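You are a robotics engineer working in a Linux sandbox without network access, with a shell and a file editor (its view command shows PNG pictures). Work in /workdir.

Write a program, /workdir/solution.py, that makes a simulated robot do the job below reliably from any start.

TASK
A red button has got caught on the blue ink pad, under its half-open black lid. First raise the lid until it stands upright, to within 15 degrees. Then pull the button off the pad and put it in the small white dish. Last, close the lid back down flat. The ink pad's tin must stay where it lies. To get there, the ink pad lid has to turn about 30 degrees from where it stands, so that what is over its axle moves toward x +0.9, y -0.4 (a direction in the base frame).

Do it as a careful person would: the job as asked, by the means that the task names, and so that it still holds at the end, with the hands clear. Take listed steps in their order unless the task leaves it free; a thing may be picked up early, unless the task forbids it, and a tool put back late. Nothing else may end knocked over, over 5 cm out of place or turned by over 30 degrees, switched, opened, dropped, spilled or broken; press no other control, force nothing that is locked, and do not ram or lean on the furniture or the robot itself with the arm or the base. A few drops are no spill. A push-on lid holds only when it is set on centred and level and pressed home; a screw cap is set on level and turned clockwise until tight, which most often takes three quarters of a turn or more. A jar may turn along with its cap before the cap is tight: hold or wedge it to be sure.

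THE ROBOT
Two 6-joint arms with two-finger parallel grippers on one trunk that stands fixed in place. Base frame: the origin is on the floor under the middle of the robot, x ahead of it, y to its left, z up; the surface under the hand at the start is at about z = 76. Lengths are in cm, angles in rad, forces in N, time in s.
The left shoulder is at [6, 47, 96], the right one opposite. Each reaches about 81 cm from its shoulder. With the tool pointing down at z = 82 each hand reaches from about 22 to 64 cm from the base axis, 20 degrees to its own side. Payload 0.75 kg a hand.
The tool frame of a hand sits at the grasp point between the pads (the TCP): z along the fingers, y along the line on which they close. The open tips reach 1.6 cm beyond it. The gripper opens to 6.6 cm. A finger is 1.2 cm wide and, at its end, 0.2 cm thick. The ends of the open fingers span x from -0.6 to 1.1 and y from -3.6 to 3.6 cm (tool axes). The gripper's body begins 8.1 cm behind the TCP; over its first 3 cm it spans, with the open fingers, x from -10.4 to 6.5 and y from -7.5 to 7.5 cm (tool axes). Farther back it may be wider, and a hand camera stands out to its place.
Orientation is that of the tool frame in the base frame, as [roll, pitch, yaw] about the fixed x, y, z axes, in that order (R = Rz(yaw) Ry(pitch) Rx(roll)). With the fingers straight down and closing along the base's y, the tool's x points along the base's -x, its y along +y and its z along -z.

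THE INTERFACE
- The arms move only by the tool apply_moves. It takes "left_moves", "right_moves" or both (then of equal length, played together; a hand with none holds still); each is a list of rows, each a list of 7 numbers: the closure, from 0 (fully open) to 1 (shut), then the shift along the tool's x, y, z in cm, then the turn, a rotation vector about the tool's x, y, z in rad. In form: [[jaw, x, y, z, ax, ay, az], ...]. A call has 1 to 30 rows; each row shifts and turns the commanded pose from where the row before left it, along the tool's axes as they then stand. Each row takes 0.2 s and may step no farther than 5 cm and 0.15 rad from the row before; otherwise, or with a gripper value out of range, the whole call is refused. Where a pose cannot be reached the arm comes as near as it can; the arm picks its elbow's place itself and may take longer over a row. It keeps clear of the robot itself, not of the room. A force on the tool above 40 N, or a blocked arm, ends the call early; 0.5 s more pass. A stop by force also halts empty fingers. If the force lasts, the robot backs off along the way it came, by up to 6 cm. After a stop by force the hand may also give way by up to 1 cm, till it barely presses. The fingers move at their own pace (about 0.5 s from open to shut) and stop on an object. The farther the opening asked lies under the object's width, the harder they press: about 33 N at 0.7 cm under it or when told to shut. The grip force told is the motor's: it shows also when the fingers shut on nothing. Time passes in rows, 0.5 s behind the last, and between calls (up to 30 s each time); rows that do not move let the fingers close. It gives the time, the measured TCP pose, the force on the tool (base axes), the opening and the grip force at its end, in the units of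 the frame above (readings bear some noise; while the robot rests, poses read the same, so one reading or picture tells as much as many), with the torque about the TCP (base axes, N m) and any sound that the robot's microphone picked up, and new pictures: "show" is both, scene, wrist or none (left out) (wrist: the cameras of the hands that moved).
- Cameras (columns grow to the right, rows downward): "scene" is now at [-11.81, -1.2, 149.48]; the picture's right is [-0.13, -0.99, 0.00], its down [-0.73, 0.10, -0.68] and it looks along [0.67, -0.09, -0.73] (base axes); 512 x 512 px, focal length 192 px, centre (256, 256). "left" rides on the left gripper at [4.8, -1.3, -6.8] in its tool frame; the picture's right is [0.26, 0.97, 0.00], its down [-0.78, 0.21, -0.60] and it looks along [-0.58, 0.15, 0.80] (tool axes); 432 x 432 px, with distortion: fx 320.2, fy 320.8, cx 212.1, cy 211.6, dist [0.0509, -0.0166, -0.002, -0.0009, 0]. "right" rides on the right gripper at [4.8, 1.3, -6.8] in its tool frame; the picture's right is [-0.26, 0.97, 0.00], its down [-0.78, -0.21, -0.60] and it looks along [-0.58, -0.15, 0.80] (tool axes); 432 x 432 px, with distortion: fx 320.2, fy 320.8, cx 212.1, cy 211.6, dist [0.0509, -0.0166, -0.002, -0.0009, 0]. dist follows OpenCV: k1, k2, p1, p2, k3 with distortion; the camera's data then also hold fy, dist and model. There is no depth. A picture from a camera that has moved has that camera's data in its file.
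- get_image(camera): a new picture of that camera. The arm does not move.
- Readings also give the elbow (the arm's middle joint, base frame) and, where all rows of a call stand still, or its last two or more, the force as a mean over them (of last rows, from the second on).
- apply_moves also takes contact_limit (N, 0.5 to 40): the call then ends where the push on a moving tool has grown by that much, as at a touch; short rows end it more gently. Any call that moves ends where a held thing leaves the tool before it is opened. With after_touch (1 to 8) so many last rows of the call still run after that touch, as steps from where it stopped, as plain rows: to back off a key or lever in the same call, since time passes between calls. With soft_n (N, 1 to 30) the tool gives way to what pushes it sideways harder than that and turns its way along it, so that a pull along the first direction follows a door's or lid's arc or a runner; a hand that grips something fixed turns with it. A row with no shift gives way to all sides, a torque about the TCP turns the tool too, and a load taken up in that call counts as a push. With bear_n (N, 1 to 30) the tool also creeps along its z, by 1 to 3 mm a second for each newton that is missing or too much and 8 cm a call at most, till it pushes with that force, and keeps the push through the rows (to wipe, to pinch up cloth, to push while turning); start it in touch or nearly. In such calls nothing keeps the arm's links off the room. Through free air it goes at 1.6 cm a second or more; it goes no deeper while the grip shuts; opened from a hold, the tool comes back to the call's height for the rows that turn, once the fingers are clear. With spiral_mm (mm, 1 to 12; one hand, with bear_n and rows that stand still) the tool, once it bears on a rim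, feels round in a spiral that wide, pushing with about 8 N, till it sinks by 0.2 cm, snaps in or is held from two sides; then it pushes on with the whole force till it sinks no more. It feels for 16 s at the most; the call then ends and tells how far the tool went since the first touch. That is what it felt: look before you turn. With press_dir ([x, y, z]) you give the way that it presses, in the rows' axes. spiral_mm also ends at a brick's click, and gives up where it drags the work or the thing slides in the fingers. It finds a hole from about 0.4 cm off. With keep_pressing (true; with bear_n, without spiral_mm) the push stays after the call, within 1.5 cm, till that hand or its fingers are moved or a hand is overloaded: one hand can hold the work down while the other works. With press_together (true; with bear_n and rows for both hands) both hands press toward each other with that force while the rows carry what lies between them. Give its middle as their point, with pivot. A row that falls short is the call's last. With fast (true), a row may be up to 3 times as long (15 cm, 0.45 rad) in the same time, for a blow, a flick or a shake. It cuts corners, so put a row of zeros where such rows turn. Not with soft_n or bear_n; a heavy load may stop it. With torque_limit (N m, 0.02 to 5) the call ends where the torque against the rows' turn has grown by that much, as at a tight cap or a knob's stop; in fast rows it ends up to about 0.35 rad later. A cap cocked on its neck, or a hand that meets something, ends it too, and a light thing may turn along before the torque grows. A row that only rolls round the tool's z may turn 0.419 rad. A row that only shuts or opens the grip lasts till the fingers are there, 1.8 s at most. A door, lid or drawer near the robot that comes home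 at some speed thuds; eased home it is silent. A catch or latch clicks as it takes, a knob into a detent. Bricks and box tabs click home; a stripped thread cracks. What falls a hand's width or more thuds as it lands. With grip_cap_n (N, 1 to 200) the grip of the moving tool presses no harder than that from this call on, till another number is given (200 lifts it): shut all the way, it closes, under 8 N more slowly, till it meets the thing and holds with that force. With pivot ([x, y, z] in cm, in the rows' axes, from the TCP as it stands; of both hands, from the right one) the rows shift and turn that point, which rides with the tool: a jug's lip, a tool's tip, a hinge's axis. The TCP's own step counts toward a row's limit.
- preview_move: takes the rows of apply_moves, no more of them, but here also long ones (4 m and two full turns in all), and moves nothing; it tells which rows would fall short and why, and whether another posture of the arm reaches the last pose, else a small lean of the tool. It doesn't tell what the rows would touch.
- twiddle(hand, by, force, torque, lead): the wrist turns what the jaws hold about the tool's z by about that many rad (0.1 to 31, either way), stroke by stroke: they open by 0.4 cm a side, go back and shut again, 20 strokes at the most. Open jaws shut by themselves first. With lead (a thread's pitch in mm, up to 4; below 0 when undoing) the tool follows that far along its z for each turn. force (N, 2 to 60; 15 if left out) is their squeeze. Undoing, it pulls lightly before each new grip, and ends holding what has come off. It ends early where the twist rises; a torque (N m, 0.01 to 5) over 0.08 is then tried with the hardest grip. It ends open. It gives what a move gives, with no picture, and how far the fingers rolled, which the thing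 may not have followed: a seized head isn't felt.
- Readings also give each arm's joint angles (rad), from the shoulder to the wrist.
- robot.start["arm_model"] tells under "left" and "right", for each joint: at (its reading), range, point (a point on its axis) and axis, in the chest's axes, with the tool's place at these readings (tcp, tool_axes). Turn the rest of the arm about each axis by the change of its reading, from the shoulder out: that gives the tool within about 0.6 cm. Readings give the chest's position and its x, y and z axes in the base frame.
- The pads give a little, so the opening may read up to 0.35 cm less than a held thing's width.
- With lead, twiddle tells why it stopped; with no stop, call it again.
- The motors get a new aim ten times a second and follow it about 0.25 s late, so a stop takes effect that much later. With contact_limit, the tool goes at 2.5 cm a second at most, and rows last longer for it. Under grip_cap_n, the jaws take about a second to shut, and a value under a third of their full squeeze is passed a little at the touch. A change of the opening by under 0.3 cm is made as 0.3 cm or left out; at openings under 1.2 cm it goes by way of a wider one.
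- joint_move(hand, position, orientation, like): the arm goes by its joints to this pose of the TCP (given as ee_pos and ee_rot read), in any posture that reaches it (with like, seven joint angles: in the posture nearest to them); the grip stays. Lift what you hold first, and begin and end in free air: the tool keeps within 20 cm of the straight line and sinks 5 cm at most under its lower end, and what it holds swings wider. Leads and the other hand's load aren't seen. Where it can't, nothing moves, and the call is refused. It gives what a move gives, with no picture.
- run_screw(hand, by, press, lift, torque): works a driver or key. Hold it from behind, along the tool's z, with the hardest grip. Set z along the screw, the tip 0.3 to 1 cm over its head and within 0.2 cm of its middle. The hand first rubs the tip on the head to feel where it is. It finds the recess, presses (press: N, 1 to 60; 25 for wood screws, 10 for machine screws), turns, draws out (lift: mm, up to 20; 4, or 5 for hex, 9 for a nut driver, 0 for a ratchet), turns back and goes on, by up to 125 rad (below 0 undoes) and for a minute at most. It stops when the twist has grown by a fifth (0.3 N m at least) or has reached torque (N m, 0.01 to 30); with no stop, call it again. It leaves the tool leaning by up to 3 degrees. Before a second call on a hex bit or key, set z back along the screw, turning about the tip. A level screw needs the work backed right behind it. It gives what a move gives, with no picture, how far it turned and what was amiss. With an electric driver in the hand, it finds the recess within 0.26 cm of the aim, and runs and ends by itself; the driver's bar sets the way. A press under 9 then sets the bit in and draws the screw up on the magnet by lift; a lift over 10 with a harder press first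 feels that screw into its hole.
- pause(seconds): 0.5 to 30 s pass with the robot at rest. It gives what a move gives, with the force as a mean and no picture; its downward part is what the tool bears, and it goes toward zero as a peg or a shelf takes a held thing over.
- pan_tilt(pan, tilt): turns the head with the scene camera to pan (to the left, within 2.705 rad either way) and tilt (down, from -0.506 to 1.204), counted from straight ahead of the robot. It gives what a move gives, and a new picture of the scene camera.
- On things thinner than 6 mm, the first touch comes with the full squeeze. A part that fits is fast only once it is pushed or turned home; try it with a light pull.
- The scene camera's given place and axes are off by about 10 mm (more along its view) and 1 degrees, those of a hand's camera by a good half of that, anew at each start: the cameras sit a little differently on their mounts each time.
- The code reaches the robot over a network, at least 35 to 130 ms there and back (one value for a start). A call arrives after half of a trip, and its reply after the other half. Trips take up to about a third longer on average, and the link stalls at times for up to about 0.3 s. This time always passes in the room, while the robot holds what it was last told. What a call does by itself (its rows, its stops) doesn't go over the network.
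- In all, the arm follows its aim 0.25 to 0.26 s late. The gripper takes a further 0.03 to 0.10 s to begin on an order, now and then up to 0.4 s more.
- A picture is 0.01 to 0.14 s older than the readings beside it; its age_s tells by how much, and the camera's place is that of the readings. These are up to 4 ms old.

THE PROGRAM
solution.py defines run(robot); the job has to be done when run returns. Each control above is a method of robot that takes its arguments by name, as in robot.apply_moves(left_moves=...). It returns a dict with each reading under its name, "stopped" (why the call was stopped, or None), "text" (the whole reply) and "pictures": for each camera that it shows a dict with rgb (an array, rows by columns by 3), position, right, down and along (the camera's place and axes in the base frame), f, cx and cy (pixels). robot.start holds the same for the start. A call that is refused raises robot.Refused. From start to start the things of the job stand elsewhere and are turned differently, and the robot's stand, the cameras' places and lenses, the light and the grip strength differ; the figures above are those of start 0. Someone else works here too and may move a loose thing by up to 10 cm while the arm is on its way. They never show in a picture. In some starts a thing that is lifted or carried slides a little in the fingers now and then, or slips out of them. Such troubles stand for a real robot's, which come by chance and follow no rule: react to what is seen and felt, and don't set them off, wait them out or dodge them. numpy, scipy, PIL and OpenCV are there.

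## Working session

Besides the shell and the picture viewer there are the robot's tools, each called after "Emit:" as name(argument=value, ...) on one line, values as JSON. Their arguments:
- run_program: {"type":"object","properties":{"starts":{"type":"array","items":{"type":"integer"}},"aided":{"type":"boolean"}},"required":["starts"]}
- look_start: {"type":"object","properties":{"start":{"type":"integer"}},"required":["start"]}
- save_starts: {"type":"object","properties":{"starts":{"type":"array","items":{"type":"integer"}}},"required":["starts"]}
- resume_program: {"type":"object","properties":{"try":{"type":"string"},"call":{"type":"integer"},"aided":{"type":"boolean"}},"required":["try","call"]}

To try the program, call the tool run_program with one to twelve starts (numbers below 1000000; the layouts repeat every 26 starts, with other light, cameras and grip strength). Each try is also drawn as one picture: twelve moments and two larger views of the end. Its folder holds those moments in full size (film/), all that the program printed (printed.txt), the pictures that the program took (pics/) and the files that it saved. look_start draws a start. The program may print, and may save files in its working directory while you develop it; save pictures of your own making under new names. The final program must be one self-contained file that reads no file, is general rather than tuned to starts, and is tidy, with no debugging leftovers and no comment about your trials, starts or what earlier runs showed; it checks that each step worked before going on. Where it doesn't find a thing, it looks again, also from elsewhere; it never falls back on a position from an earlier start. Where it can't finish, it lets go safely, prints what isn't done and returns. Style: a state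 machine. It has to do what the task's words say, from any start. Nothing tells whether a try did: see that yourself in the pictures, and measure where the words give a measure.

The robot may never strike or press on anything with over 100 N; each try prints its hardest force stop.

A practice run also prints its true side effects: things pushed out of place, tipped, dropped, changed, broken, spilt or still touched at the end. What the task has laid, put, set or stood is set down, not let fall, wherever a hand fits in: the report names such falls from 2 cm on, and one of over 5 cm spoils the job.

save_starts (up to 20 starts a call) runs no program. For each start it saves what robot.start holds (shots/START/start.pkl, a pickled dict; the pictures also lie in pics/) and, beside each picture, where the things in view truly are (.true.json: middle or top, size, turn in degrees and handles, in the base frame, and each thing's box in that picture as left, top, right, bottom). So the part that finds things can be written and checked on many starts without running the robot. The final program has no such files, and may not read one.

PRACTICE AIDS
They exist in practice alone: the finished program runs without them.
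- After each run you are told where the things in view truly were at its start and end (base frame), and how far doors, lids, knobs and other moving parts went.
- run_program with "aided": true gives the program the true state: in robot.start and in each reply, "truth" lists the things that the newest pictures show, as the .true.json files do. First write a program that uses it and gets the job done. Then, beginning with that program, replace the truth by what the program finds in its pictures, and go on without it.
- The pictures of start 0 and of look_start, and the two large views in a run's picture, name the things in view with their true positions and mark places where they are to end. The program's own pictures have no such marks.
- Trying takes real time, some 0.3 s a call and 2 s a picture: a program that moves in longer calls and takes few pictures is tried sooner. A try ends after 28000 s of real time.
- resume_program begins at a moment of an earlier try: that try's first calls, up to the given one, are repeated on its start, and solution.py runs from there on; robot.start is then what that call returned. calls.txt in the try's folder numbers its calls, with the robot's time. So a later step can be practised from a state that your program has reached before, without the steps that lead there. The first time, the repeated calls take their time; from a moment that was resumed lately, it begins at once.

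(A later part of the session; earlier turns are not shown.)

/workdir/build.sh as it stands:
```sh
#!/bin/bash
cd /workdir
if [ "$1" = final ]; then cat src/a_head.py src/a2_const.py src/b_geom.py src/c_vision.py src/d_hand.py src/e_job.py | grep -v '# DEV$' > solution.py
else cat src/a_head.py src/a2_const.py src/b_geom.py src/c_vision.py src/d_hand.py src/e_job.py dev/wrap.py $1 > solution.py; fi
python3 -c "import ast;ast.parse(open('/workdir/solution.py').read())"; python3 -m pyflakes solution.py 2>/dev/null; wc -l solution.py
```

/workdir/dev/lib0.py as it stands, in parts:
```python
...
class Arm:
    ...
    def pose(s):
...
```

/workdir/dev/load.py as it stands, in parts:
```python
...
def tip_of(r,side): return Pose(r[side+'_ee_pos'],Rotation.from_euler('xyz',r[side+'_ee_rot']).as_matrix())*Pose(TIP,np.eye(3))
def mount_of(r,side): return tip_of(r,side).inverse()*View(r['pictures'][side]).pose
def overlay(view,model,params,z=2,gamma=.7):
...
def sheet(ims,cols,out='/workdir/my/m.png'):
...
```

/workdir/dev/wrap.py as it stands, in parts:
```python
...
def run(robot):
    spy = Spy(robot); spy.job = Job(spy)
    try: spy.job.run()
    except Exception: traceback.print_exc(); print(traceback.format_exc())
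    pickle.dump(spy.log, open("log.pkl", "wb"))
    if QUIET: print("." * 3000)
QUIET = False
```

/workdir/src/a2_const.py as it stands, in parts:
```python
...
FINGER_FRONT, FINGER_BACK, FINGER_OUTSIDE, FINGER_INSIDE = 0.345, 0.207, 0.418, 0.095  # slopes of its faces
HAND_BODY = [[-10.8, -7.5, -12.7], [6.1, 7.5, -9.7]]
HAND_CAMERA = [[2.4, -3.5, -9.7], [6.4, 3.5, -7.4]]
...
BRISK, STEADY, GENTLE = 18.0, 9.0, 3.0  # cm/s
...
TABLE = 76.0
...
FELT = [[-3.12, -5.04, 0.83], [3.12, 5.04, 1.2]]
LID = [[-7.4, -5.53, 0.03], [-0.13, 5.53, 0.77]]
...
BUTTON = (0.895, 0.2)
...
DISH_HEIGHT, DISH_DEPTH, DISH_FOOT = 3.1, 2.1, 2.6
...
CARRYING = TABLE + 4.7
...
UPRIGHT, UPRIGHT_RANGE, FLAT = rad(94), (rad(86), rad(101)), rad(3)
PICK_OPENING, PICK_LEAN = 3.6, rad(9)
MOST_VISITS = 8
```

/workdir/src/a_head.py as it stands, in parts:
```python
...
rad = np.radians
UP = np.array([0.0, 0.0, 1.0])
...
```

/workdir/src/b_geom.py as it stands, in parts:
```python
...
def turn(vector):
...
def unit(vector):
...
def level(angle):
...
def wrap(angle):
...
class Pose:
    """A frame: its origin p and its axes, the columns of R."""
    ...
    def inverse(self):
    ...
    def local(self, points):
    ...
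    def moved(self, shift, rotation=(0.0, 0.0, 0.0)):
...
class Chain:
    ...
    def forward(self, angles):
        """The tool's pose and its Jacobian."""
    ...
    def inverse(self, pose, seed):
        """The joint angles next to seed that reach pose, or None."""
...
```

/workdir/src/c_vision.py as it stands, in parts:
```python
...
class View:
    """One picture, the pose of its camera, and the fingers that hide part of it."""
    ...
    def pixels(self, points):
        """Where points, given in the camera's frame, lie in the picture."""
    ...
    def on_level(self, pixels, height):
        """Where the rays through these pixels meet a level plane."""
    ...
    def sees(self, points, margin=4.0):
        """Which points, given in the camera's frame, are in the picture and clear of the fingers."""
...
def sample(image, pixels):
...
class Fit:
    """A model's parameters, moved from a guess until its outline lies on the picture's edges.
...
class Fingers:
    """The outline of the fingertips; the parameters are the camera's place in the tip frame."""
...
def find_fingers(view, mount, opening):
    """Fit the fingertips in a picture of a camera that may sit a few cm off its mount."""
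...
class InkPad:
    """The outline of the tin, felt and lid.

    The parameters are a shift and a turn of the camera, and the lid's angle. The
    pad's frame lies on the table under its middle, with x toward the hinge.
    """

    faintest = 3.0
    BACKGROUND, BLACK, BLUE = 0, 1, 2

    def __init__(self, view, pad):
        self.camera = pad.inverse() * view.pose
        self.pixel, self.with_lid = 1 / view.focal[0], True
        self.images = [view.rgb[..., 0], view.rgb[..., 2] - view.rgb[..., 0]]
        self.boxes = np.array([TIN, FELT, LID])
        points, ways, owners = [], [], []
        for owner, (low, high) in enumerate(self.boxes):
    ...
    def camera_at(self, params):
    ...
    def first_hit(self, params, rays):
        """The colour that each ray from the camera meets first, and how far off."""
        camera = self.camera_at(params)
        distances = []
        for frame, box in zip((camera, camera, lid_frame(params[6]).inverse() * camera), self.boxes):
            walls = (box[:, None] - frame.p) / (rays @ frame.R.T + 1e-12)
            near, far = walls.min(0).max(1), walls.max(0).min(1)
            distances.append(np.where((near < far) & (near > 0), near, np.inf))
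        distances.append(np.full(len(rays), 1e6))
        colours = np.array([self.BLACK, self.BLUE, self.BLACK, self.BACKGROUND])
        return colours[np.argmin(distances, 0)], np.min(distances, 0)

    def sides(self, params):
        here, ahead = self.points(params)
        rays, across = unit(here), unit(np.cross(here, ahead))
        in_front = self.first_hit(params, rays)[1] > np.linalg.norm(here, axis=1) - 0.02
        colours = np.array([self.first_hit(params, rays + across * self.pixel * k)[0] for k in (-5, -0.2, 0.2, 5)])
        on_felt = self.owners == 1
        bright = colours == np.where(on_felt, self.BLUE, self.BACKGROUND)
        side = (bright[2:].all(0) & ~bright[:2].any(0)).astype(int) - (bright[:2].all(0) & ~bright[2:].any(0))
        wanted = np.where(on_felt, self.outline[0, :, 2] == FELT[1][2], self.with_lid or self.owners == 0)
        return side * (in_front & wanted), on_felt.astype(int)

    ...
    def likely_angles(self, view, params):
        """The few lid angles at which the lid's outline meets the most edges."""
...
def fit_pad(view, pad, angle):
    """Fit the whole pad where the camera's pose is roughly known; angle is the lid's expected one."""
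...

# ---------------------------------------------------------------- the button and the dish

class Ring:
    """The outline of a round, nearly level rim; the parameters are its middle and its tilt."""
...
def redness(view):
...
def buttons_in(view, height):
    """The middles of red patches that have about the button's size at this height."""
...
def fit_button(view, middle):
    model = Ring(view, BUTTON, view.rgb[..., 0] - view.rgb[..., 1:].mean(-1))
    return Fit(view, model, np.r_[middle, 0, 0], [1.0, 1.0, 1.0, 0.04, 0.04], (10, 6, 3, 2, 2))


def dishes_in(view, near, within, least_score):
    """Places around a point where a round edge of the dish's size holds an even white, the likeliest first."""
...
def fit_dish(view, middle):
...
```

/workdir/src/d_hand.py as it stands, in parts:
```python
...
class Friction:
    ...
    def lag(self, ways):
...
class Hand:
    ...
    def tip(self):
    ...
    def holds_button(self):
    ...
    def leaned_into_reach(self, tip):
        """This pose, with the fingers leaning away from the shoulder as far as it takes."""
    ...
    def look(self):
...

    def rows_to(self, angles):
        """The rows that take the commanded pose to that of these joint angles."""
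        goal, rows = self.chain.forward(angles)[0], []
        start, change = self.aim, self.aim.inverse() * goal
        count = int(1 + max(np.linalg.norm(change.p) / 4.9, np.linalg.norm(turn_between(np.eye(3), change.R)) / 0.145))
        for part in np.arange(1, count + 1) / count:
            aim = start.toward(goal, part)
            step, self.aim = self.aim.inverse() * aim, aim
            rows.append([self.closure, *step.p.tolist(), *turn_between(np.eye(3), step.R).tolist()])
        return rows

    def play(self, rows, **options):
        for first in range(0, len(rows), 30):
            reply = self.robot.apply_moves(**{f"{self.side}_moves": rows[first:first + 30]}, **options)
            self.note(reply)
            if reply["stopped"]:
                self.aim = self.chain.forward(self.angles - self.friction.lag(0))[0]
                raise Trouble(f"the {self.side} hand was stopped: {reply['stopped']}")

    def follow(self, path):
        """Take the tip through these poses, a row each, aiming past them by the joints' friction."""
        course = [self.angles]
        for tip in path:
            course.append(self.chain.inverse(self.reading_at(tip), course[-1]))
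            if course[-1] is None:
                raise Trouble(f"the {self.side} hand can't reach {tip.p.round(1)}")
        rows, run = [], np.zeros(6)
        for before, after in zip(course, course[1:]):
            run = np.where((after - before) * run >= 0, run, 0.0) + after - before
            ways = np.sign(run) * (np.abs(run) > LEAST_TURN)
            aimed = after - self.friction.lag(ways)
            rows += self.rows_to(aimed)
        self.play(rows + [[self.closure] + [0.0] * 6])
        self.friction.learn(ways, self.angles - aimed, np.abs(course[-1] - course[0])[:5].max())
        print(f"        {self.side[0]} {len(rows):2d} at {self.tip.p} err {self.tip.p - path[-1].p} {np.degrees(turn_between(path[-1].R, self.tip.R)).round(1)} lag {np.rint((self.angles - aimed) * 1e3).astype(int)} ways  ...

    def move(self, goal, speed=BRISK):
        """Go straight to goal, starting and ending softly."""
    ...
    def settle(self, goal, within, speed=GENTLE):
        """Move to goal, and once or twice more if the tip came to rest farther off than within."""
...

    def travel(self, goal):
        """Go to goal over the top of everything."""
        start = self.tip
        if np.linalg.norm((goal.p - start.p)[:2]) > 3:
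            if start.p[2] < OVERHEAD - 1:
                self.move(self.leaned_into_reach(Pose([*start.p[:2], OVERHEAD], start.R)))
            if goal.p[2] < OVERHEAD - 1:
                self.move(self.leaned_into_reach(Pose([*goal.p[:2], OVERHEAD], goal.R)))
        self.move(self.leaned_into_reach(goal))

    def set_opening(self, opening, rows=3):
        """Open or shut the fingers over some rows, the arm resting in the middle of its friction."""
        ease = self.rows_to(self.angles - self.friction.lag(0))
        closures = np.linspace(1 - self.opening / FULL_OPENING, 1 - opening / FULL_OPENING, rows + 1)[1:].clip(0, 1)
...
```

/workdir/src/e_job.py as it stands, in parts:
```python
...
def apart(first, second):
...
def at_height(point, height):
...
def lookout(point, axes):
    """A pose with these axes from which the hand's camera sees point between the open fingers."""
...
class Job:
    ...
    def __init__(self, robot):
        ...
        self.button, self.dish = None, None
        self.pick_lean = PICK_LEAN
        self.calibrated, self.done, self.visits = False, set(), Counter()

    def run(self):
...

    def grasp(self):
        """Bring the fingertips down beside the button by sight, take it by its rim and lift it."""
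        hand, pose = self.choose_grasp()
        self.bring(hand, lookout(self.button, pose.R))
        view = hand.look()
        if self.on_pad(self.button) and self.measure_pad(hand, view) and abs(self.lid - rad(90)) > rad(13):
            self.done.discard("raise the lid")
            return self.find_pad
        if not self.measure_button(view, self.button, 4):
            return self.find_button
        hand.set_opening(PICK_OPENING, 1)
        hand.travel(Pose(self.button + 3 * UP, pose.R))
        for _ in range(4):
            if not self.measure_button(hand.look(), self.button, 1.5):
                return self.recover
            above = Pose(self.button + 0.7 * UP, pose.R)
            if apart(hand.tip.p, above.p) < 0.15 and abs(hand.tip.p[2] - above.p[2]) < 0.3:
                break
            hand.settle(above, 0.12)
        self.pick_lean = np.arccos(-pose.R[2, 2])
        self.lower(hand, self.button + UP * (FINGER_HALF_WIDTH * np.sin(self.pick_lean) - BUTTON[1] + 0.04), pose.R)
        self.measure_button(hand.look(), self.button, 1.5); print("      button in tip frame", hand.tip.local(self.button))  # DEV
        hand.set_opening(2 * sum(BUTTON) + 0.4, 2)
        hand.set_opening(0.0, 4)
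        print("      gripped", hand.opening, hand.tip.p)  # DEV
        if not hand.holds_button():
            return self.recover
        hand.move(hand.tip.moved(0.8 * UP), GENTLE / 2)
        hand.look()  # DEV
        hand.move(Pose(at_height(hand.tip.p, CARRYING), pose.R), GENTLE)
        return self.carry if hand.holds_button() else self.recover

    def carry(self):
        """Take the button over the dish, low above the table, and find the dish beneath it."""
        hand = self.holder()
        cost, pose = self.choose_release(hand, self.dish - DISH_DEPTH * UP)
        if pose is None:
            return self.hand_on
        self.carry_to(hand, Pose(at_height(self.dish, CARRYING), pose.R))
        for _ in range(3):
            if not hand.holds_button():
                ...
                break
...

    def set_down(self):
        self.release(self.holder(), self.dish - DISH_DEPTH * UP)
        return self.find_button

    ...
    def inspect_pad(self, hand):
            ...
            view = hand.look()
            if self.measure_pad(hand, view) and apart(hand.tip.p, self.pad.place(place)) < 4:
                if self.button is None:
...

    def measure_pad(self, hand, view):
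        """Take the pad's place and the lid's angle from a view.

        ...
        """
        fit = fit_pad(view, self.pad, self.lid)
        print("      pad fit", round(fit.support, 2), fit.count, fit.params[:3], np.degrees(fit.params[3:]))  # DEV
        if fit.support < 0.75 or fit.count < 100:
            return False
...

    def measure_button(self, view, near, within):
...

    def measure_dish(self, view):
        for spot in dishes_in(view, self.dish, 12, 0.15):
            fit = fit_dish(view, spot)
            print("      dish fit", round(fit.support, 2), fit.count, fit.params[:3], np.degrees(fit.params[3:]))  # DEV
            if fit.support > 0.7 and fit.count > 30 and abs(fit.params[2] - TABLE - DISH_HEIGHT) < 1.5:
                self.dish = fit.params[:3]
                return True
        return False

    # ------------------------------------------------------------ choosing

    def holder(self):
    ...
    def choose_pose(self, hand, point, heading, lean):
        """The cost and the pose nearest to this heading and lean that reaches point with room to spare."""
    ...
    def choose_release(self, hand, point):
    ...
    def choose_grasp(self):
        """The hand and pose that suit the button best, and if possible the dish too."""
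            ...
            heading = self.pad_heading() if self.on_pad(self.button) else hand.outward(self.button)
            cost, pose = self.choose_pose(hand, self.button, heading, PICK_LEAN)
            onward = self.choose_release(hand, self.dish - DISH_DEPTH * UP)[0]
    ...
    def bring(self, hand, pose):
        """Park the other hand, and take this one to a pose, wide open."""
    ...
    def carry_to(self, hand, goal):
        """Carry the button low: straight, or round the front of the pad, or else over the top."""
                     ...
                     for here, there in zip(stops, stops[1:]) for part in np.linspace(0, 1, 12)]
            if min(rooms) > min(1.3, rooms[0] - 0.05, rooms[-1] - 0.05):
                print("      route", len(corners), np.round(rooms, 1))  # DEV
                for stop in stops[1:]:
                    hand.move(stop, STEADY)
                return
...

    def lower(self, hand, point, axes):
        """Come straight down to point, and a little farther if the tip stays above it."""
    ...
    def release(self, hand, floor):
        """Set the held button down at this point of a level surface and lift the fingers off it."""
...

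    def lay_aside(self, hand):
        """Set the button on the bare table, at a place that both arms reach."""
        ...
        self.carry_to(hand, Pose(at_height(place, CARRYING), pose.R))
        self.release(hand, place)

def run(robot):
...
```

View /workdir/runs/008_start0/film.png

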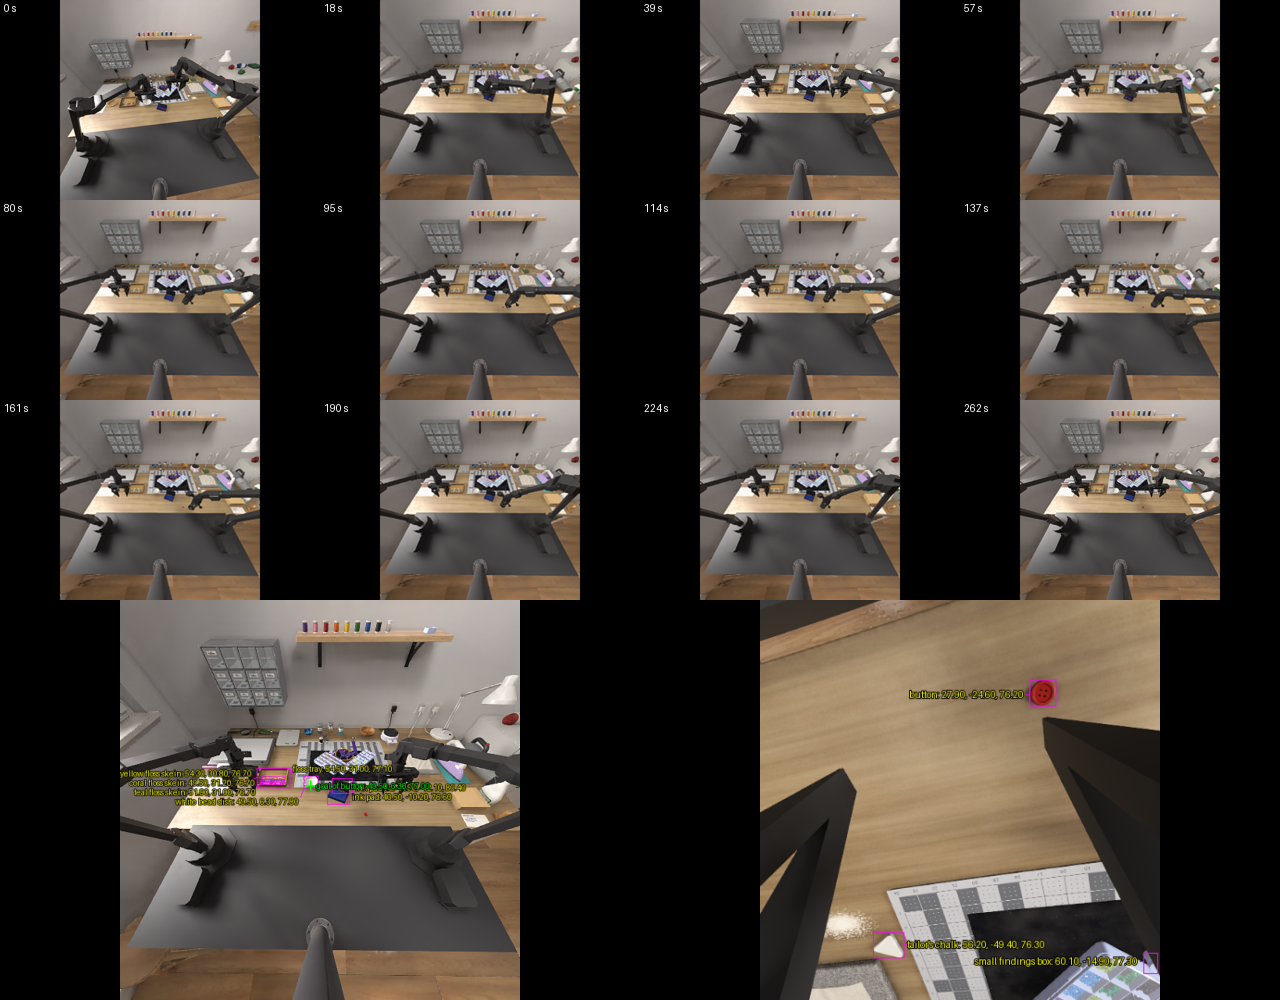

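```bash
cd /workdir && cat >> dev/load.py <<'E'
def logged(run,i):
    e=pickle.load(open(f'/workdir/runs/{run}/log.pkl','rb'))[i] if isinstance(run,str) else run[i]
    if e['side']=='scene': v=View(e['picture'])
    else:
        m=Pose(*e['mount']);v=View(e['picture'],Pose(*e['tip'])*m);v.fingers=Fingers(v,m,e['opening'])
    return v,e
def crop(im,c,n):
    im=np.pad(im,((n,n),(n,n),(0,0)));c=np.int32(c)+n//2;return im[c[1]:c[1]+n,c[0]:c[0]+n]
E
cat > dev/t1.py <<'E'
exec(open('/workdir/dev/load.py').read())
L=pickle.load(open('runs/008_start0/log.pkl','rb'));ims=[]
for i in (4,6):
    v,e=logged(L,i);F=fit_pad(v,Pose(*e['pad']),e['lid']);print(np.degrees(F.params[6]),np.degrees(F.model.likely_angles(v,F.params)));ims.append(overlay(v,F.model,F.params,2)[200:800,130:730])
v,e=logged(L,11);ims.append(cv2.resize(e['picture']['rgb'],(600,600)))
for i in (8,16,14):
    v,e=logged(L,i);F=fit_button(v,buttons_in(v,e['button'][2])[0]);ims.append(crop(overlay(v,F.model,F.params,5),v.pixels(v.pose.local(F.params[:3]))*5,600))
sheet(ims,3)
E
python3 dev/t1.py
```

```text
87.86145022917776 [ 87.5 100.  150. ]
86.94887863231638 [115.   87.5 102.5]
```

View /workdir/my/m.png

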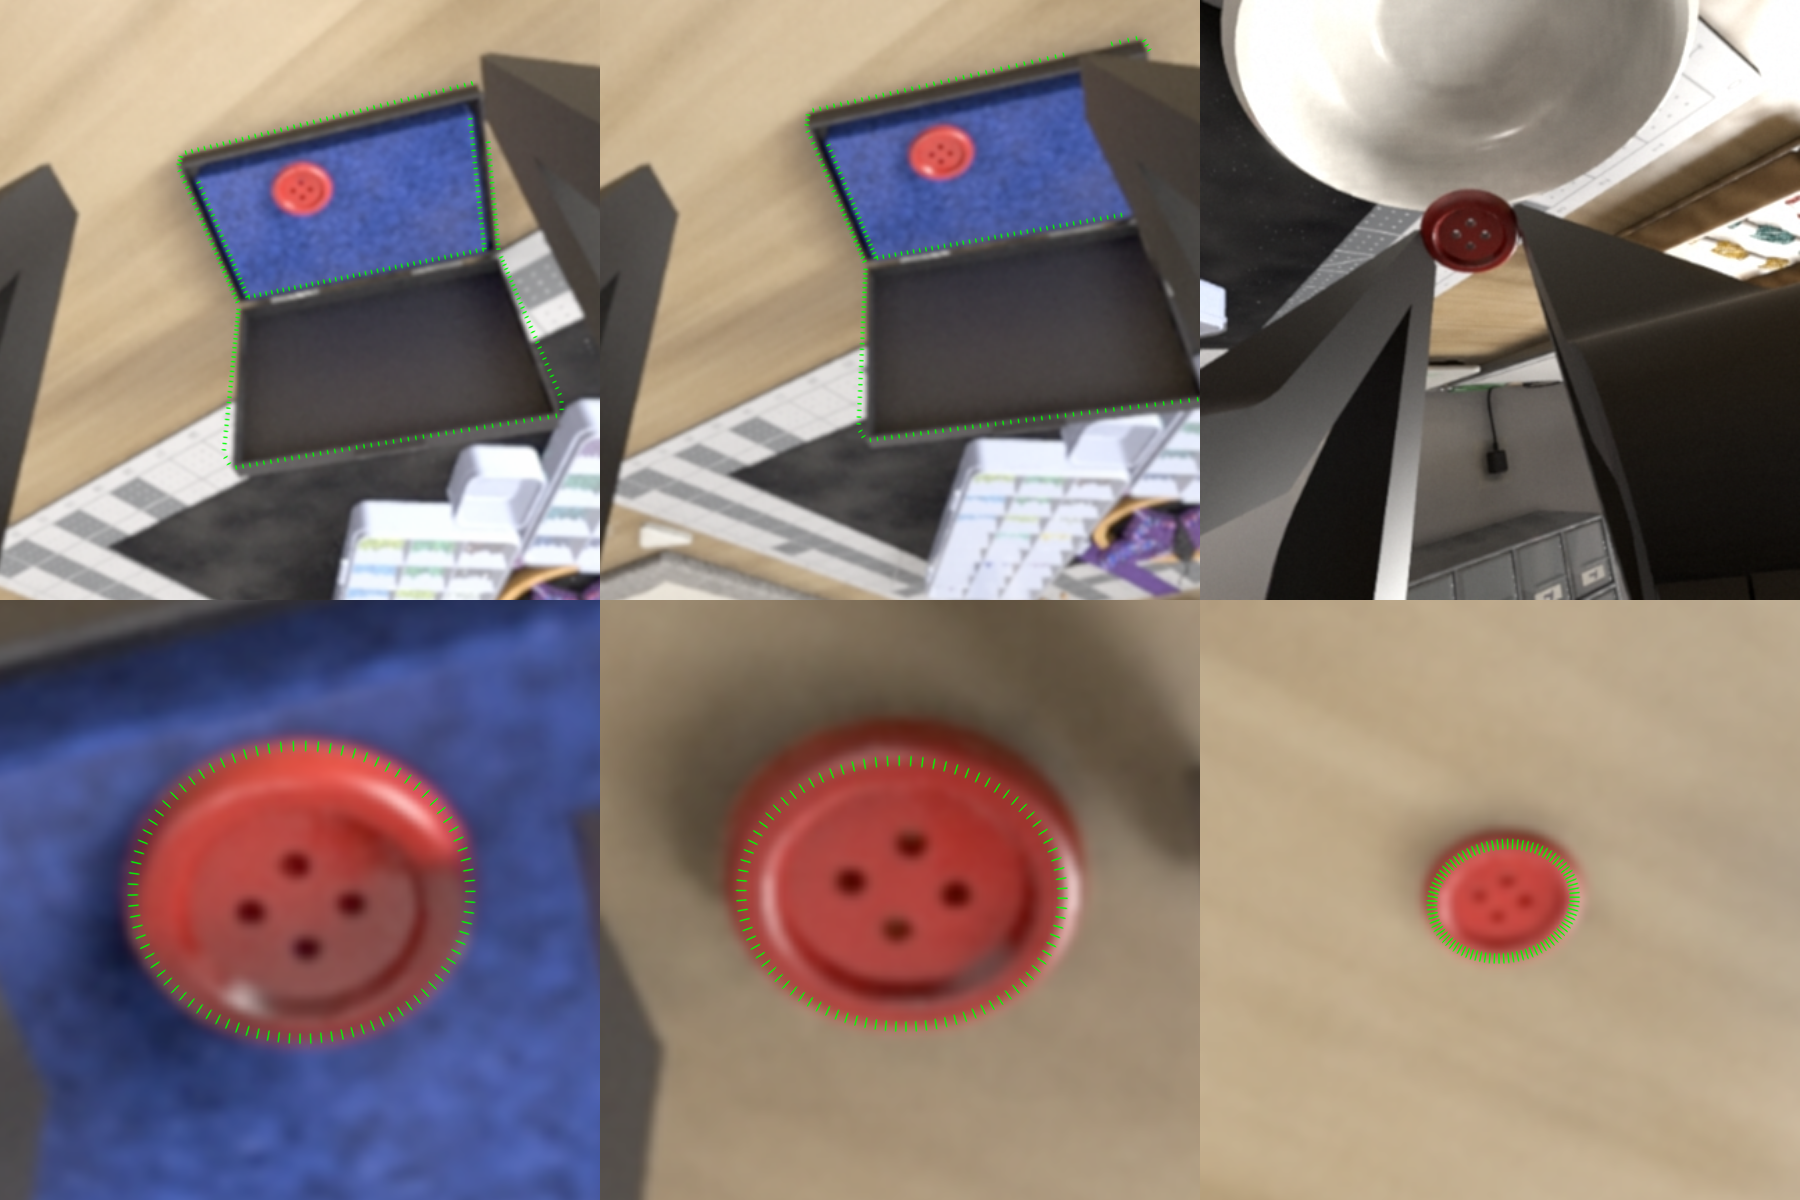

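```bash
cd /workdir && cat > dev/t2.py <<'E'
exec(open('/workdir/dev/load.py').read())
L=pickle.load(open('runs/008_start0/log.pkl','rb'));ims=[]
for i in (6,7,8,9,10):
    v,e=logged(L,i);P=Pose(*e['pad']);F=fit_pad(v,P,rad(95));t=F.model.camera_at(F.params)*Pose(*e['mount']).inverse()
    print(i,round(F.support,2),F.count,F.params[:3],np.degrees(F.params[3:]),'tip',t.p,'believed',P.local(e['tip'][0]));ims.append(overlay(v,F.model,F.params,1))
    F=Fit(v,InkPad(v,P),np.r_[np.zeros(6),rad(95)],[.4,.4,.4,.01,.01,.01,.02],(14,10,6,3,2));t=F.model.camera_at(F.params)*Pose(*e['mount']).inverse()
    print('  tight',round(F.support,2),F.count,F.params[:3],np.degrees(F.params[3:]),'tip',t.p)
    v.pose=P*F.model.camera_at(F.params);print('   button',fit_button(v,buttons_in(v,77.4)[0]).params[:3])
def imgs(v):
    r,g,b=np.moveaxis(v.rgb,-1,0)
    red=redness(v)
    k=cv2.getStructuringElement(cv2.MORPH_ELLIPSE,(9,9))
    return dict(diff=r-(g+b)/2,ratio=200*red,clip=300*np.clip(red,.15,.45),closed=200*cv2.morphologyEx(red,cv2.MORPH_CLOSE,k),lin=np.clip(r-1.3*g,-40,40)*2,cl=cv2.morphologyEx(r-1.3*g,cv2.MORPH_CLOSE,k))
for i in (6,7,8,9,13,14,15,16,44,45):
    v,e=logged(L,i);b=buttons_in(v,76.2 if i>12 else 77.4)[0];out=[]
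    for k,im in imgs(v).items():
        F=Fit(v,Ring(v,BUTTON,im),np.r_[b,0,0],[1,1,1,.04,.04],(10,6,3,2,2));out.append(f'{k} {F.params[2]:.2f} {F.support:.2f}')
    print(i,' | '.join(out))
sheet(ims,5)
E
python3 dev/t2.py
```

```text
6 0.95 200 [-0.15 -0.   -0.17] [-0.14  0.02  0.38 86.98] tip [-9.95 -1.52 10.55] believed [-9.8  -1.54 10.73]
  tight 0.88 194 [-0.1   0.08 -0.13] [-0.36  0.19  0.46 94.83] tip [-9.91 -1.46 10.59]
   button [ 38.68 -11.41  77.41]
7 0.92 180 [ 0.19 -0.31  0.07] [ 0.09 -0.36  0.06 86.93] tip [-1.69 -1.43  4.51] believed [-1.94 -1.14  4.41]
  tight 0.84 163 [ 0.27 -0.18  0.09] [-0.42  0.01  0.1  94.65] tip [-1.66 -1.37  4.51]
   button [ 38.81 -11.57  77.33]
8 0.98 135 [ 0.29 -0.01  0.08] [-1.04  0.13 -0.16 95.5 ] tip [-1.74 -1.32  1.92] believed [-2.01 -1.15  1.82]
  tight 0.98 135 [ 0.27 -0.14  0.08] [-0.51 -0.01  0.06 94.69] tip [-1.74 -1.36  1.91]
   button [ 38.83 -11.59  77.3 ]
9 0.95 114 [ 0.24 -0.2   0.05] [-1.03  0.12 -0.05 99.92] tip [-1.67 -1.08  1.43] believed [-1.89 -0.74  1.36]
  tight 0.99 111 [ 0.21 -0.34  0.06] [-0.44  0.01  0.16 95.09] tip [-1.67 -1.12  1.43]
   button [ 38.82 -11.57  77.33]
10 1.0 123 [0.21 0.15 0.07] [-0.97 -0.01 -0.55 95.  ] tip [-1.65 -0.98  1.82] believed [-1.84 -0.94  1.72]
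  tight 1.0 123 [ 0.19 -0.05  0.08] [-0.21 -0.08 -0.25 95.  ] tip [-1.65 -1.04  1.81]
   button [ 38.94 -11.38  77.75]
6 diff 77.55 1.00 | ratio 78.89 1.00 | clip 77.36 1.00 | closed 78.88 1.00 | lin 78.72 1.00 | cl 77.70 1.00
7 diff 77.23 1.00 | ratio 77.82 1.00 | clip 77.27 1.00 | closed 77.81 1.00 | lin 77.69 1.00 | cl 77.24 1.00
8 diff 77.21 1.00 | ratio 77.58 1.00 | clip 77.12 0.96 | closed 77.57 1.00 | lin 77.36 1.00 | cl 77.19 1.00
9 diff 77.26 1.00 | ratio 77.64 1.00 | clip 77.22 1.00 | closed 77.64 1.00 | lin 77.38 1.00 | cl 77.24 1.00
13 diff 75.18 1.00 | ratio 75.70 1.00 | clip 76.32 1.00 | closed 75.70 1.00 | lin 76.63 1.00 | cl 75.55 1.00
14 diff 75.21 1.00 | ratio 75.53 1.00 | clip 76.09 1.00 | closed 75.54 0.99 | lin 76.31 1.00 | cl 75.51 1.00
15 diff 75.47 1.00 | ratio 75.83 0.91 | clip 76.07 1.00 | closed 75.83 0.92 | lin 76.08 1.00 | cl 75.80 1.00
16 diff 75.20 1.00 | ratio 75.88 0.93 | clip 76.01 0.97 | closed 75.88 0.94 | lin 75.98 0.99 | cl 75.85 0.96
44 diff 75.41 1.00 | ratio 75.86 0.94 | clip 76.07 1.00 | closed 75.86 0.94 | lin 76.08 1.00 | cl 75.79 0.96
45 diff 75.18 1.00 | ratio 75.88 0.93 | clip 76.01 0.96 | closed 75.88 0.94 | lin 75.96 0.97 | cl 75.85 0.96
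```

View /workdir/my/m.png

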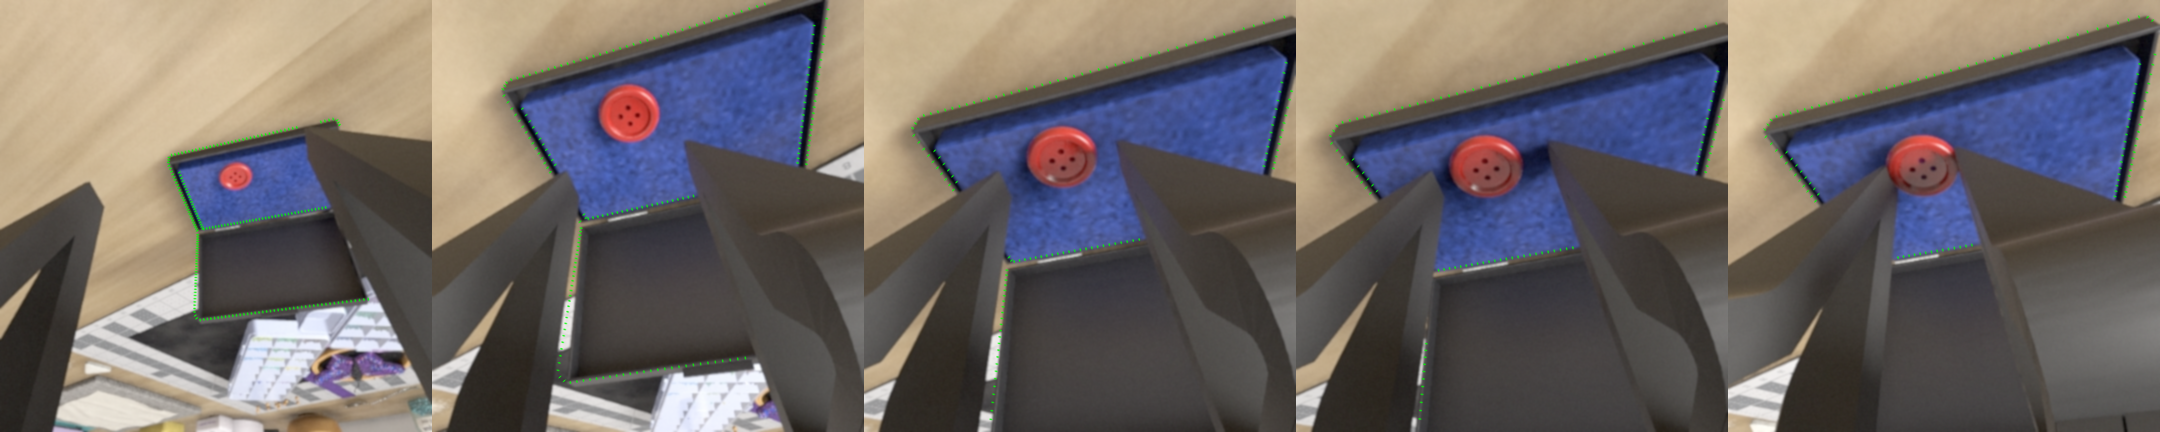

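```bash
cd /workdir && python3 - <<'E'
s=open('src/c_vision.py').read()
s=s.replace("BACKGROUND, BLACK, BLUE = 0, 1, 2","BACKGROUND, BLACK, BLUE, RIM = range(4)")
s=s.replace('''        colours = np.array([self.BLACK, self.BLUE, self.BLACK, self.BACKGROUND])
        return colours[np.argmin(distances, 0)], np.min(distances, 0)
''','''        nearest = np.argmin(distances, 0)
        colours = np.array([self.BLACK, self.BLUE, self.BLACK, self.BACKGROUND])[nearest]
        colours[(nearest == 2) & (near == walls[0, :, 0])] = self.RIM
        return colours, np.min(distances, 0)
''')
s=s.replace('''        bright = colours == np.where(on_felt, self.BLUE, self.BACKGROUND)
''','''        on_lip = (self.owners == 2) & (self.outline[0, :, ::2] == LID[0][::2]).all(1) & (params[6] > 0.5)
        bright = colours == np.select([on_felt, on_lip], [self.BLUE, self.RIM], self.BACKGROUND)
''')
s=s.replace("model = Ring(view, BUTTON, view.rgb[..., 0] - view.rgb[..., 1:].mean(-1))","model = Ring(view, BUTTON, 300 * np.clip(redness(view), 0.15, 0.42))")
open('src/c_vision.py','w').write(s)
E
cat > dev/t3.py <<'E'
exec(open('/workdir/dev/load.py').read())
L=pickle.load(open('runs/008_start0/log.pkl','rb'));ims=[]
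for i in (3,4,6,7):
    v,e=logged(L,i);P=Pose(*e['pad']);F=fit_pad(v,P,rad(75));print(i,round(F.support,2),F.count,np.degrees(F.params[6]).round(1),[t['now'] for t in e['truth'] if t['name']=='ink pad lid']);ims.append(overlay(v,F.model,F.params,2)[200:800,130:730])
for r in ('005_start0','007_start5','007_start2'):
    L=pickle.load(open(f'runs/{r}/log.pkl','rb'));T={t['name']:t for t in L[0][1]['truth']}
    P=Pose([*T['ink pad']['centre'][:2],76],turn(UP*rad(-25)));M={}
    for i,(t,x) in enumerate(L[1:]):
        for side in x['pictures']:
            if side=='scene':continue
            m=mount_of(x,side)
            if side not in M:
                f=find_fingers(View(x['pictures'][side]),m,x[side+'_gripper_width']);M[side]=Pose(f.params,m.R)
            if t not in('v2','v3','v4','up','p-25_0_10','p-25_20_12','p-25_0_16','p-55_20_14'):continue
            m=M[side];v=View(x['pictures'][side],tip_of(x,side)*m);v.fingers=Fingers(v,m,x[side+'_gripper_width'])
            F=fit_pad(v,P,rad(75));print(r[-1],t,side[0],round(F.support,2),F.count,np.degrees(F.params[6]).round(1),[t['now'] for t in x['truth'] if t['name']=='ink pad lid'],end=' | ')
sheet(ims,4)
E
python3 dev/t3.py
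```

```text
3 0.99 339 59.5 [59.7]
4 0.89 283 93.6 [94.9]
6 0.89 194 94.9 [94.9]
7 0.88 173 98.4 [94.9]
0 v2 r 0.99 340 59.5 [59.7] | 0 v3 r 0.99 339 59.7 [59.7] | 0 v2 r 0.93 319 88.4 [89.6] | 0 v3 r 0.93 320 88.6 [89.6] | 0 v4 r 0.89 262 89.0 [89.6] | 0 up r 0.73 90 4.8 [1.1] | 0 v3 r 0.98 139 1.1 [1.1] | 0 v2 r 0.99 154 0.9 [1.1] | 5 p-25_0_16 r 0.99 341 59.3 [59.7] | 5 p-25_0_10 r 0.97 309 59.7 [59.7] | 5 p-25_0_10 r 0.97 314 59.7 [59.7] | 5 p-25_20_12 r 0.89 302 59.2 [59.7] | 5 p-25_0_10 r 0.97 306 59.7 [59.7] | 5 p-25_0_16 l 0.99 340 59.2 [59.7] | 5 p-25_20_12 l 0.91 312 59.3 [59.7] | 5 p-55_20_14 l 0.88 282 61.0 [59.7] | 2 p-25_0_16 r 0.99 342 59.3 [59.7] | 2 p-25_0_10 r 0.99 339 59.6 [59.7] | 2 p-25_0_10 r 0.98 338 59.6 [59.7] | 2 p-25_20_12 r 0.89 305 59.1 [59.7] | 2 p-25_0_10 r 0.99 341 59.6 [59.7] | 2 p-25_0_16 l 0.99 340 59.4 [59.7] | 2 p-25_0_10 l 0.99 338 59.9 [59.7] | 2 p-25_0_10 l 0.99 338 59.4 [59.7] | 2 p-25_20_12 l 0.88 260 59.3 [59.7] | 2 p-55_20_14 l 0.91 285 60.9 [59.7] | 2 p-25_0_10 l 0.99 337 59.8 [59.7] | 
```

View /workdir/my/m.png

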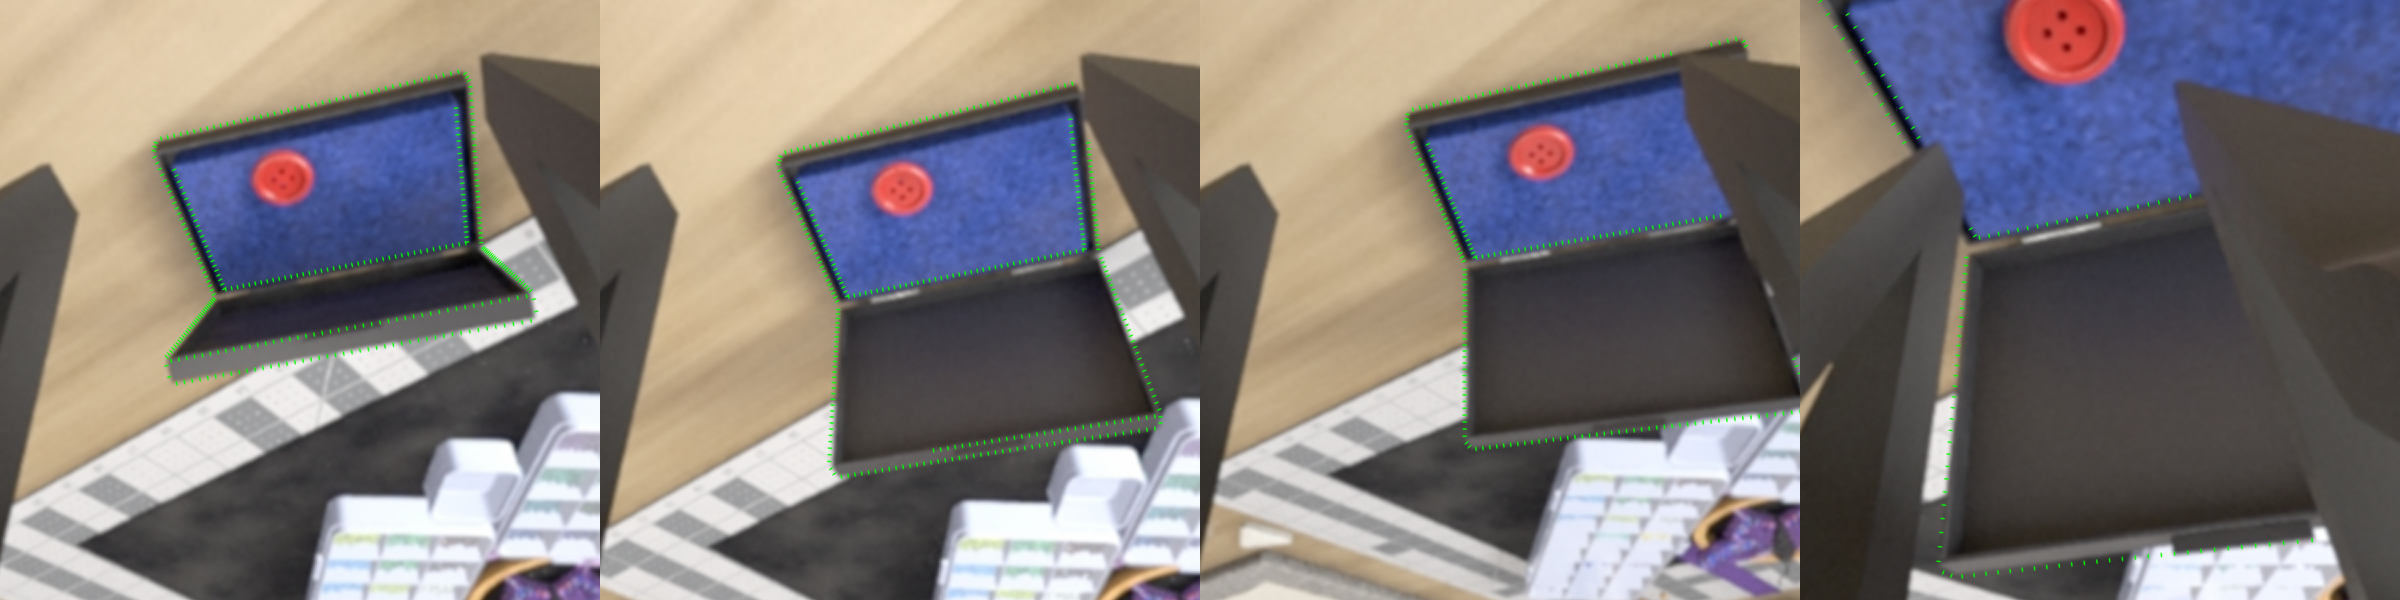

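```bash
cd /workdir && python3 - <<'E'
import re
def sub(f,a,b):
    s=open(f).read();assert s.count(a)==1,(f,a,s.count(a));open(f,'w').write(s.replace(a,b))
def between(f,a,b,new):
    s=open(f).read();i=s.index(a);j=s.index(b,i);open(f,'w').write(s[:i]+new+s[j:])
V,H,J,C='src/c_vision.py','src/d_hand.py','src/e_job.py','src/a2_const.py'
sub(V,"for k in (-5, -0.2, 0.2, 5)","for k in (-3.5, -0.2, 0.2, 3.5)")
sub(V,'''# ---------------------------------------------------------------- the button and the dish''','''def refit_pad(view, pad, angle):
    """Fit the pad in a close view, soon after a whole fit by the same camera."""
    spread = [0.5, 0.5, 0.5, 0.012, 0.012, 0.012, 0.015]
    return Fit(view, InkPad(view, pad), np.r_[np.zeros(6), angle], spread, (18, 12, 6, 3, 2))


# ---------------------------------------------------------------- the button and the dish''')
sub(H,"self.aim = self.chain.forward(self.angles - self.friction.lag(0))[0]","self.aim = self.reading")
sub(H,'''    def rows_to(self, angles):
        """The rows that take the commanded pose to that of these joint angles."""
        goal, rows = self.chain.forward(angles)[0], []
        start, change = self.aim, self.aim.inverse() * goal
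''','''    def rows_to(self, goal):
        """The rows that take the commanded pose to goal."""
        start, change, rows = self.aim, self.aim.inverse() * goal, []
''')
sub(H,"rows += self.rows_to(aimed)","rows += self.rows_to(self.chain.forward(aimed)[0])")
sub(H,"ease = self.rows_to(self.angles - self.friction.lag(0))","ease = self.rows_to(self.chain.forward(self.angles - self.friction.lag(0))[0])")
sub(H,'''    def travel(self, goal):''','''    def sink_to(self, height):
        """Go on down in small steps, to this height or till the tip stays behind at a touch."""
        while self.tip.p[2] > height + 0.03:
            before = self.tip.p[2]
            step = np.clip(before - height, 0.06, 0.15)
            self.play(self.rows_to(self.aim.moved(-step * UP)) + [[self.closure] + [0.0] * 6])
            print(f"        sink {step:.2f} -> {before - self.tip.p[2]:.2f} at {self.tip.p} to {height:.2f}")  # DEV
            if before - self.tip.p[2] < 0.3 * step:
                break

    def travel(self, goal):''')
between(J,'    def grasp(self):','    def set_down(self):','''    def grasp(self):
        """Bring the fingertips down beside the button by sight, take it by its rim and lift it."""
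        hand, pose = self.choose_grasp()
        on_pad = self.on_pad(self.button)
        self.bring(hand, lookout(self.button, pose.R))
        view = hand.look()
        if on_pad and not (self.measure_pad(hand, view, fit_pad) and abs(self.lid - rad(90)) < rad(14)):
            self.done.discard("raise the lid")
            return self.find_pad
        if not self.measure_button(view, self.button, 4):
            return self.find_button
        hand.set_opening(PICK_OPENING, 1)
        hand.travel(Pose(self.button + 3 * UP, pose.R))
        for _ in range(4):
            view = hand.look()
            felt_seen = on_pad and self.measure_pad(hand, view, refit_pad)
            if not self.measure_button(view, self.button, 1.5):
                return self.recover
            if felt_seen:
                self.button = view.on_level(view.pixels(view.pose.local(self.button)), TABLE + FELT[1][2] + BUTTON[1])
            if apart(hand.tip.p, self.button) < 0.3 and hand.tip.p[2] < self.button[2] + 1.5:
                break
            hand.settle(Pose(self.button + UP, pose.R), 0.25)
        self.pick_lean = np.arccos(-pose.R[2, 2])
        touch = self.button + UP * (FINGER_HEEL[1] + FINGER_HEEL[0] * np.sin(self.pick_lean) - BUTTON[1])
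        hand.move(Pose(touch + UP * (0.25 if felt_seen else 0.5), pose.R), GENTLE)
        hand.sink_to(touch[2] + (0.04 if felt_seen and not TOUCH else -0.6))
        view = hand.look(); on_pad and self.measure_pad(hand, view, refit_pad); self.measure_button(view, self.button, 1.5); print("      LOW", hand.side, "lean", np.degrees(self.pick_lean).round(), "touch", touch, "tip", hand.tip.p, "button in tip frame", hand.tip.local(self.button))  # DEV
        hand.set_opening(2 * sum(BUTTON) + 0.4, 2)
        hand.set_opening(0.0, 4)
        print("      gripped", hand.opening, hand.tip.p)  # DEV
        if not hand.holds_button():
            return self.recover
        hand.move(hand.leaned_into_reach(Pose(at_height(hand.tip.p, CARRYING), pose.R)), GENTLE)
        return self.carry if hand.holds_button() else self.recover

    def carry(self):
        """Take the button to the dish, low above the table, and measure the dish from there."""
        hand = self.holder()
        pose = self.choose_release(hand, self.dish - DISH_DEPTH * UP)[1]
        if pose is None:
            return self.hand_on
        expected, back = self.dish, unit(np.cross(UP, pose.R[:, 1]))
        self.carry_to(hand, Pose(at_height(expected, CARRYING) + 2.5 * back, pose.R))
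        if not self.measure_dish(hand.look()):
            hand.move(hand.leaned_into_reach(Pose(expected + 5 * back + 6 * UP, pose.R)), STEADY)
            if not self.measure_dish(hand.look()):
                self.dish = None
                return self.find_dish
        if not hand.holds_button():
            return self.recover
        return self.set_down if apart(self.dish, expected) < 2.5 else self.carry

''')
sub(J,'''        self.release(self.holder(), self.dish - DISH_DEPTH * UP)
''','''        hand = self.holder()
        hand.settle(Pose(self.dish + 1.3 * UP, hand.tip.R), 0.5)
        self.release(hand, self.dish - DISH_DEPTH * UP, 0.2)
''')
sub(J,"if self.measure_pad(hand, view) and apart","if self.measure_pad(hand, view, fit_pad) and apart")
sub(J,"def measure_pad(self, hand, view):","def measure_pad(self, hand, view, fitter):")
sub(J,"fit = fit_pad(view, self.pad, self.lid)","fit = fitter(view, self.pad, self.lid)")
sub(J,"if fit.support < 0.75 or fit.count < 100:","if fit.support < 0.75 or fit.count < 80:")
between(J,'    def measure_dish(self, view):','    # ------------------------------------------------------------ choosing','''    def measure_dish(self, view):
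        fits = [fit_dish(view, spot) for spot in [self.dish, *dishes_in(view, self.dish, 12, 0.15)]]
        for fit in sorted(fits, key=Fit.merit, reverse=True):
            print("      dish fit", round(fit.support, 2), fit.count, fit.params[:3], np.degrees(fit.params[3:]), "plain", plain_share(view, fit.params[:3]))  # DEV
            if fit.support > 0.6 and fit.count >= 25 and plain_share(view, fit.params[:3]) > 0.8:
                self.dish = fit.params[:3]
                return True
        return False

''')
s=open(V).read()+'''

def plain_share(view, middle):
    """How much of what shows inside a dish's rim there is plain and pale."""
    spots = [middle + radius * level(angle) for radius in np.arange(0.6, 3.9, 0.4) for angle in rad(np.arange(0, 360, 10))]
    points = view.pose.local(spots)
    pixels = view.pixels(points[view.sees(points)])
    pixels = pixels[sample(redness(view), pixels) < 0.3]
    if len(pixels) < 30:
        return 0.0
    palest, brightest = view.rgb.min(-1), view.rgb.max(-1)
    pattern = np.abs(palest - gaussian_filter(palest, 4)) / (palest + 20)
    plain = (pattern < 0.04) & (palest > 0.78 * brightest) & (palest > 0.35 * np.percentile(palest, 97))
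    return sample(1.0 * plain, pixels).mean()
'''
open(V,'w').write(s)
between(J,'    def lower(self, hand, point, axes):','    def lay_aside','''    def release(self, hand, floor, doubt):
        """Set the held button down on a level surface, whose height may be off by doubt, and let go."""
        axes = hand.tip.R
        dip = sum(BUTTON) * abs(np.sin(np.arccos(-axes[2, 2]) - self.pick_lean))
        touch = floor + UP * (dip + BUTTON[1])
        hand.move(Pose(touch + UP * (doubt + 0.15), axes), GENTLE)
        hand.sink_to(touch[2] - doubt)
        self.button = at_height(hand.tip.p, floor[2] + BUTTON[1])
        hand.set_opening(hand.opening + 0.6, 2)
        hand.set_opening(PICK_OPENING, 1)
        hand.move(hand.leaned_into_reach(hand.tip.moved(4 * UP)), GENTLE)

''')
sub(J,"self.release(hand, place)","self.release(hand, place, 1.0)")
sub(J,'''            if min(rooms) > min(1.3, rooms[0] - 0.05, rooms[-1] - 0.05):
                print("      route", len(corners), np.round(rooms, 1))  # DEV
''','''            print("      route", len(corners), np.round(rooms, 1))  # DEV
            if min(rooms) > min(1.0, rooms[0] - 0.05, rooms[-1] - 0.05):
''')
sub(J,"self.pick_lean = PICK_LEAN","self.pick_lean = 0.0")
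sub(J,"self.choose_pose(hand, self.button, heading, PICK_LEAN)","self.choose_pose(hand, self.button, heading, 0.0)")
sub(C,"PICK_OPENING, PICK_LEAN = 3.6, rad(9)","PICK_OPENING = 3.2")
sub(C,"HAND_BODY =","FINGER_HEEL = (0.7, 0.07)  # how far behind and below the tip a finger touches down\nHAND_BODY =")
sub('dev/wrap.py',"QUIET = False","QUIET = True\nTOUCH = True")
sub('dev/wrap.py','print("." * 3000)','print(" " * 3000)')
E
./build.sh
```

```text
1226 solution.py
```

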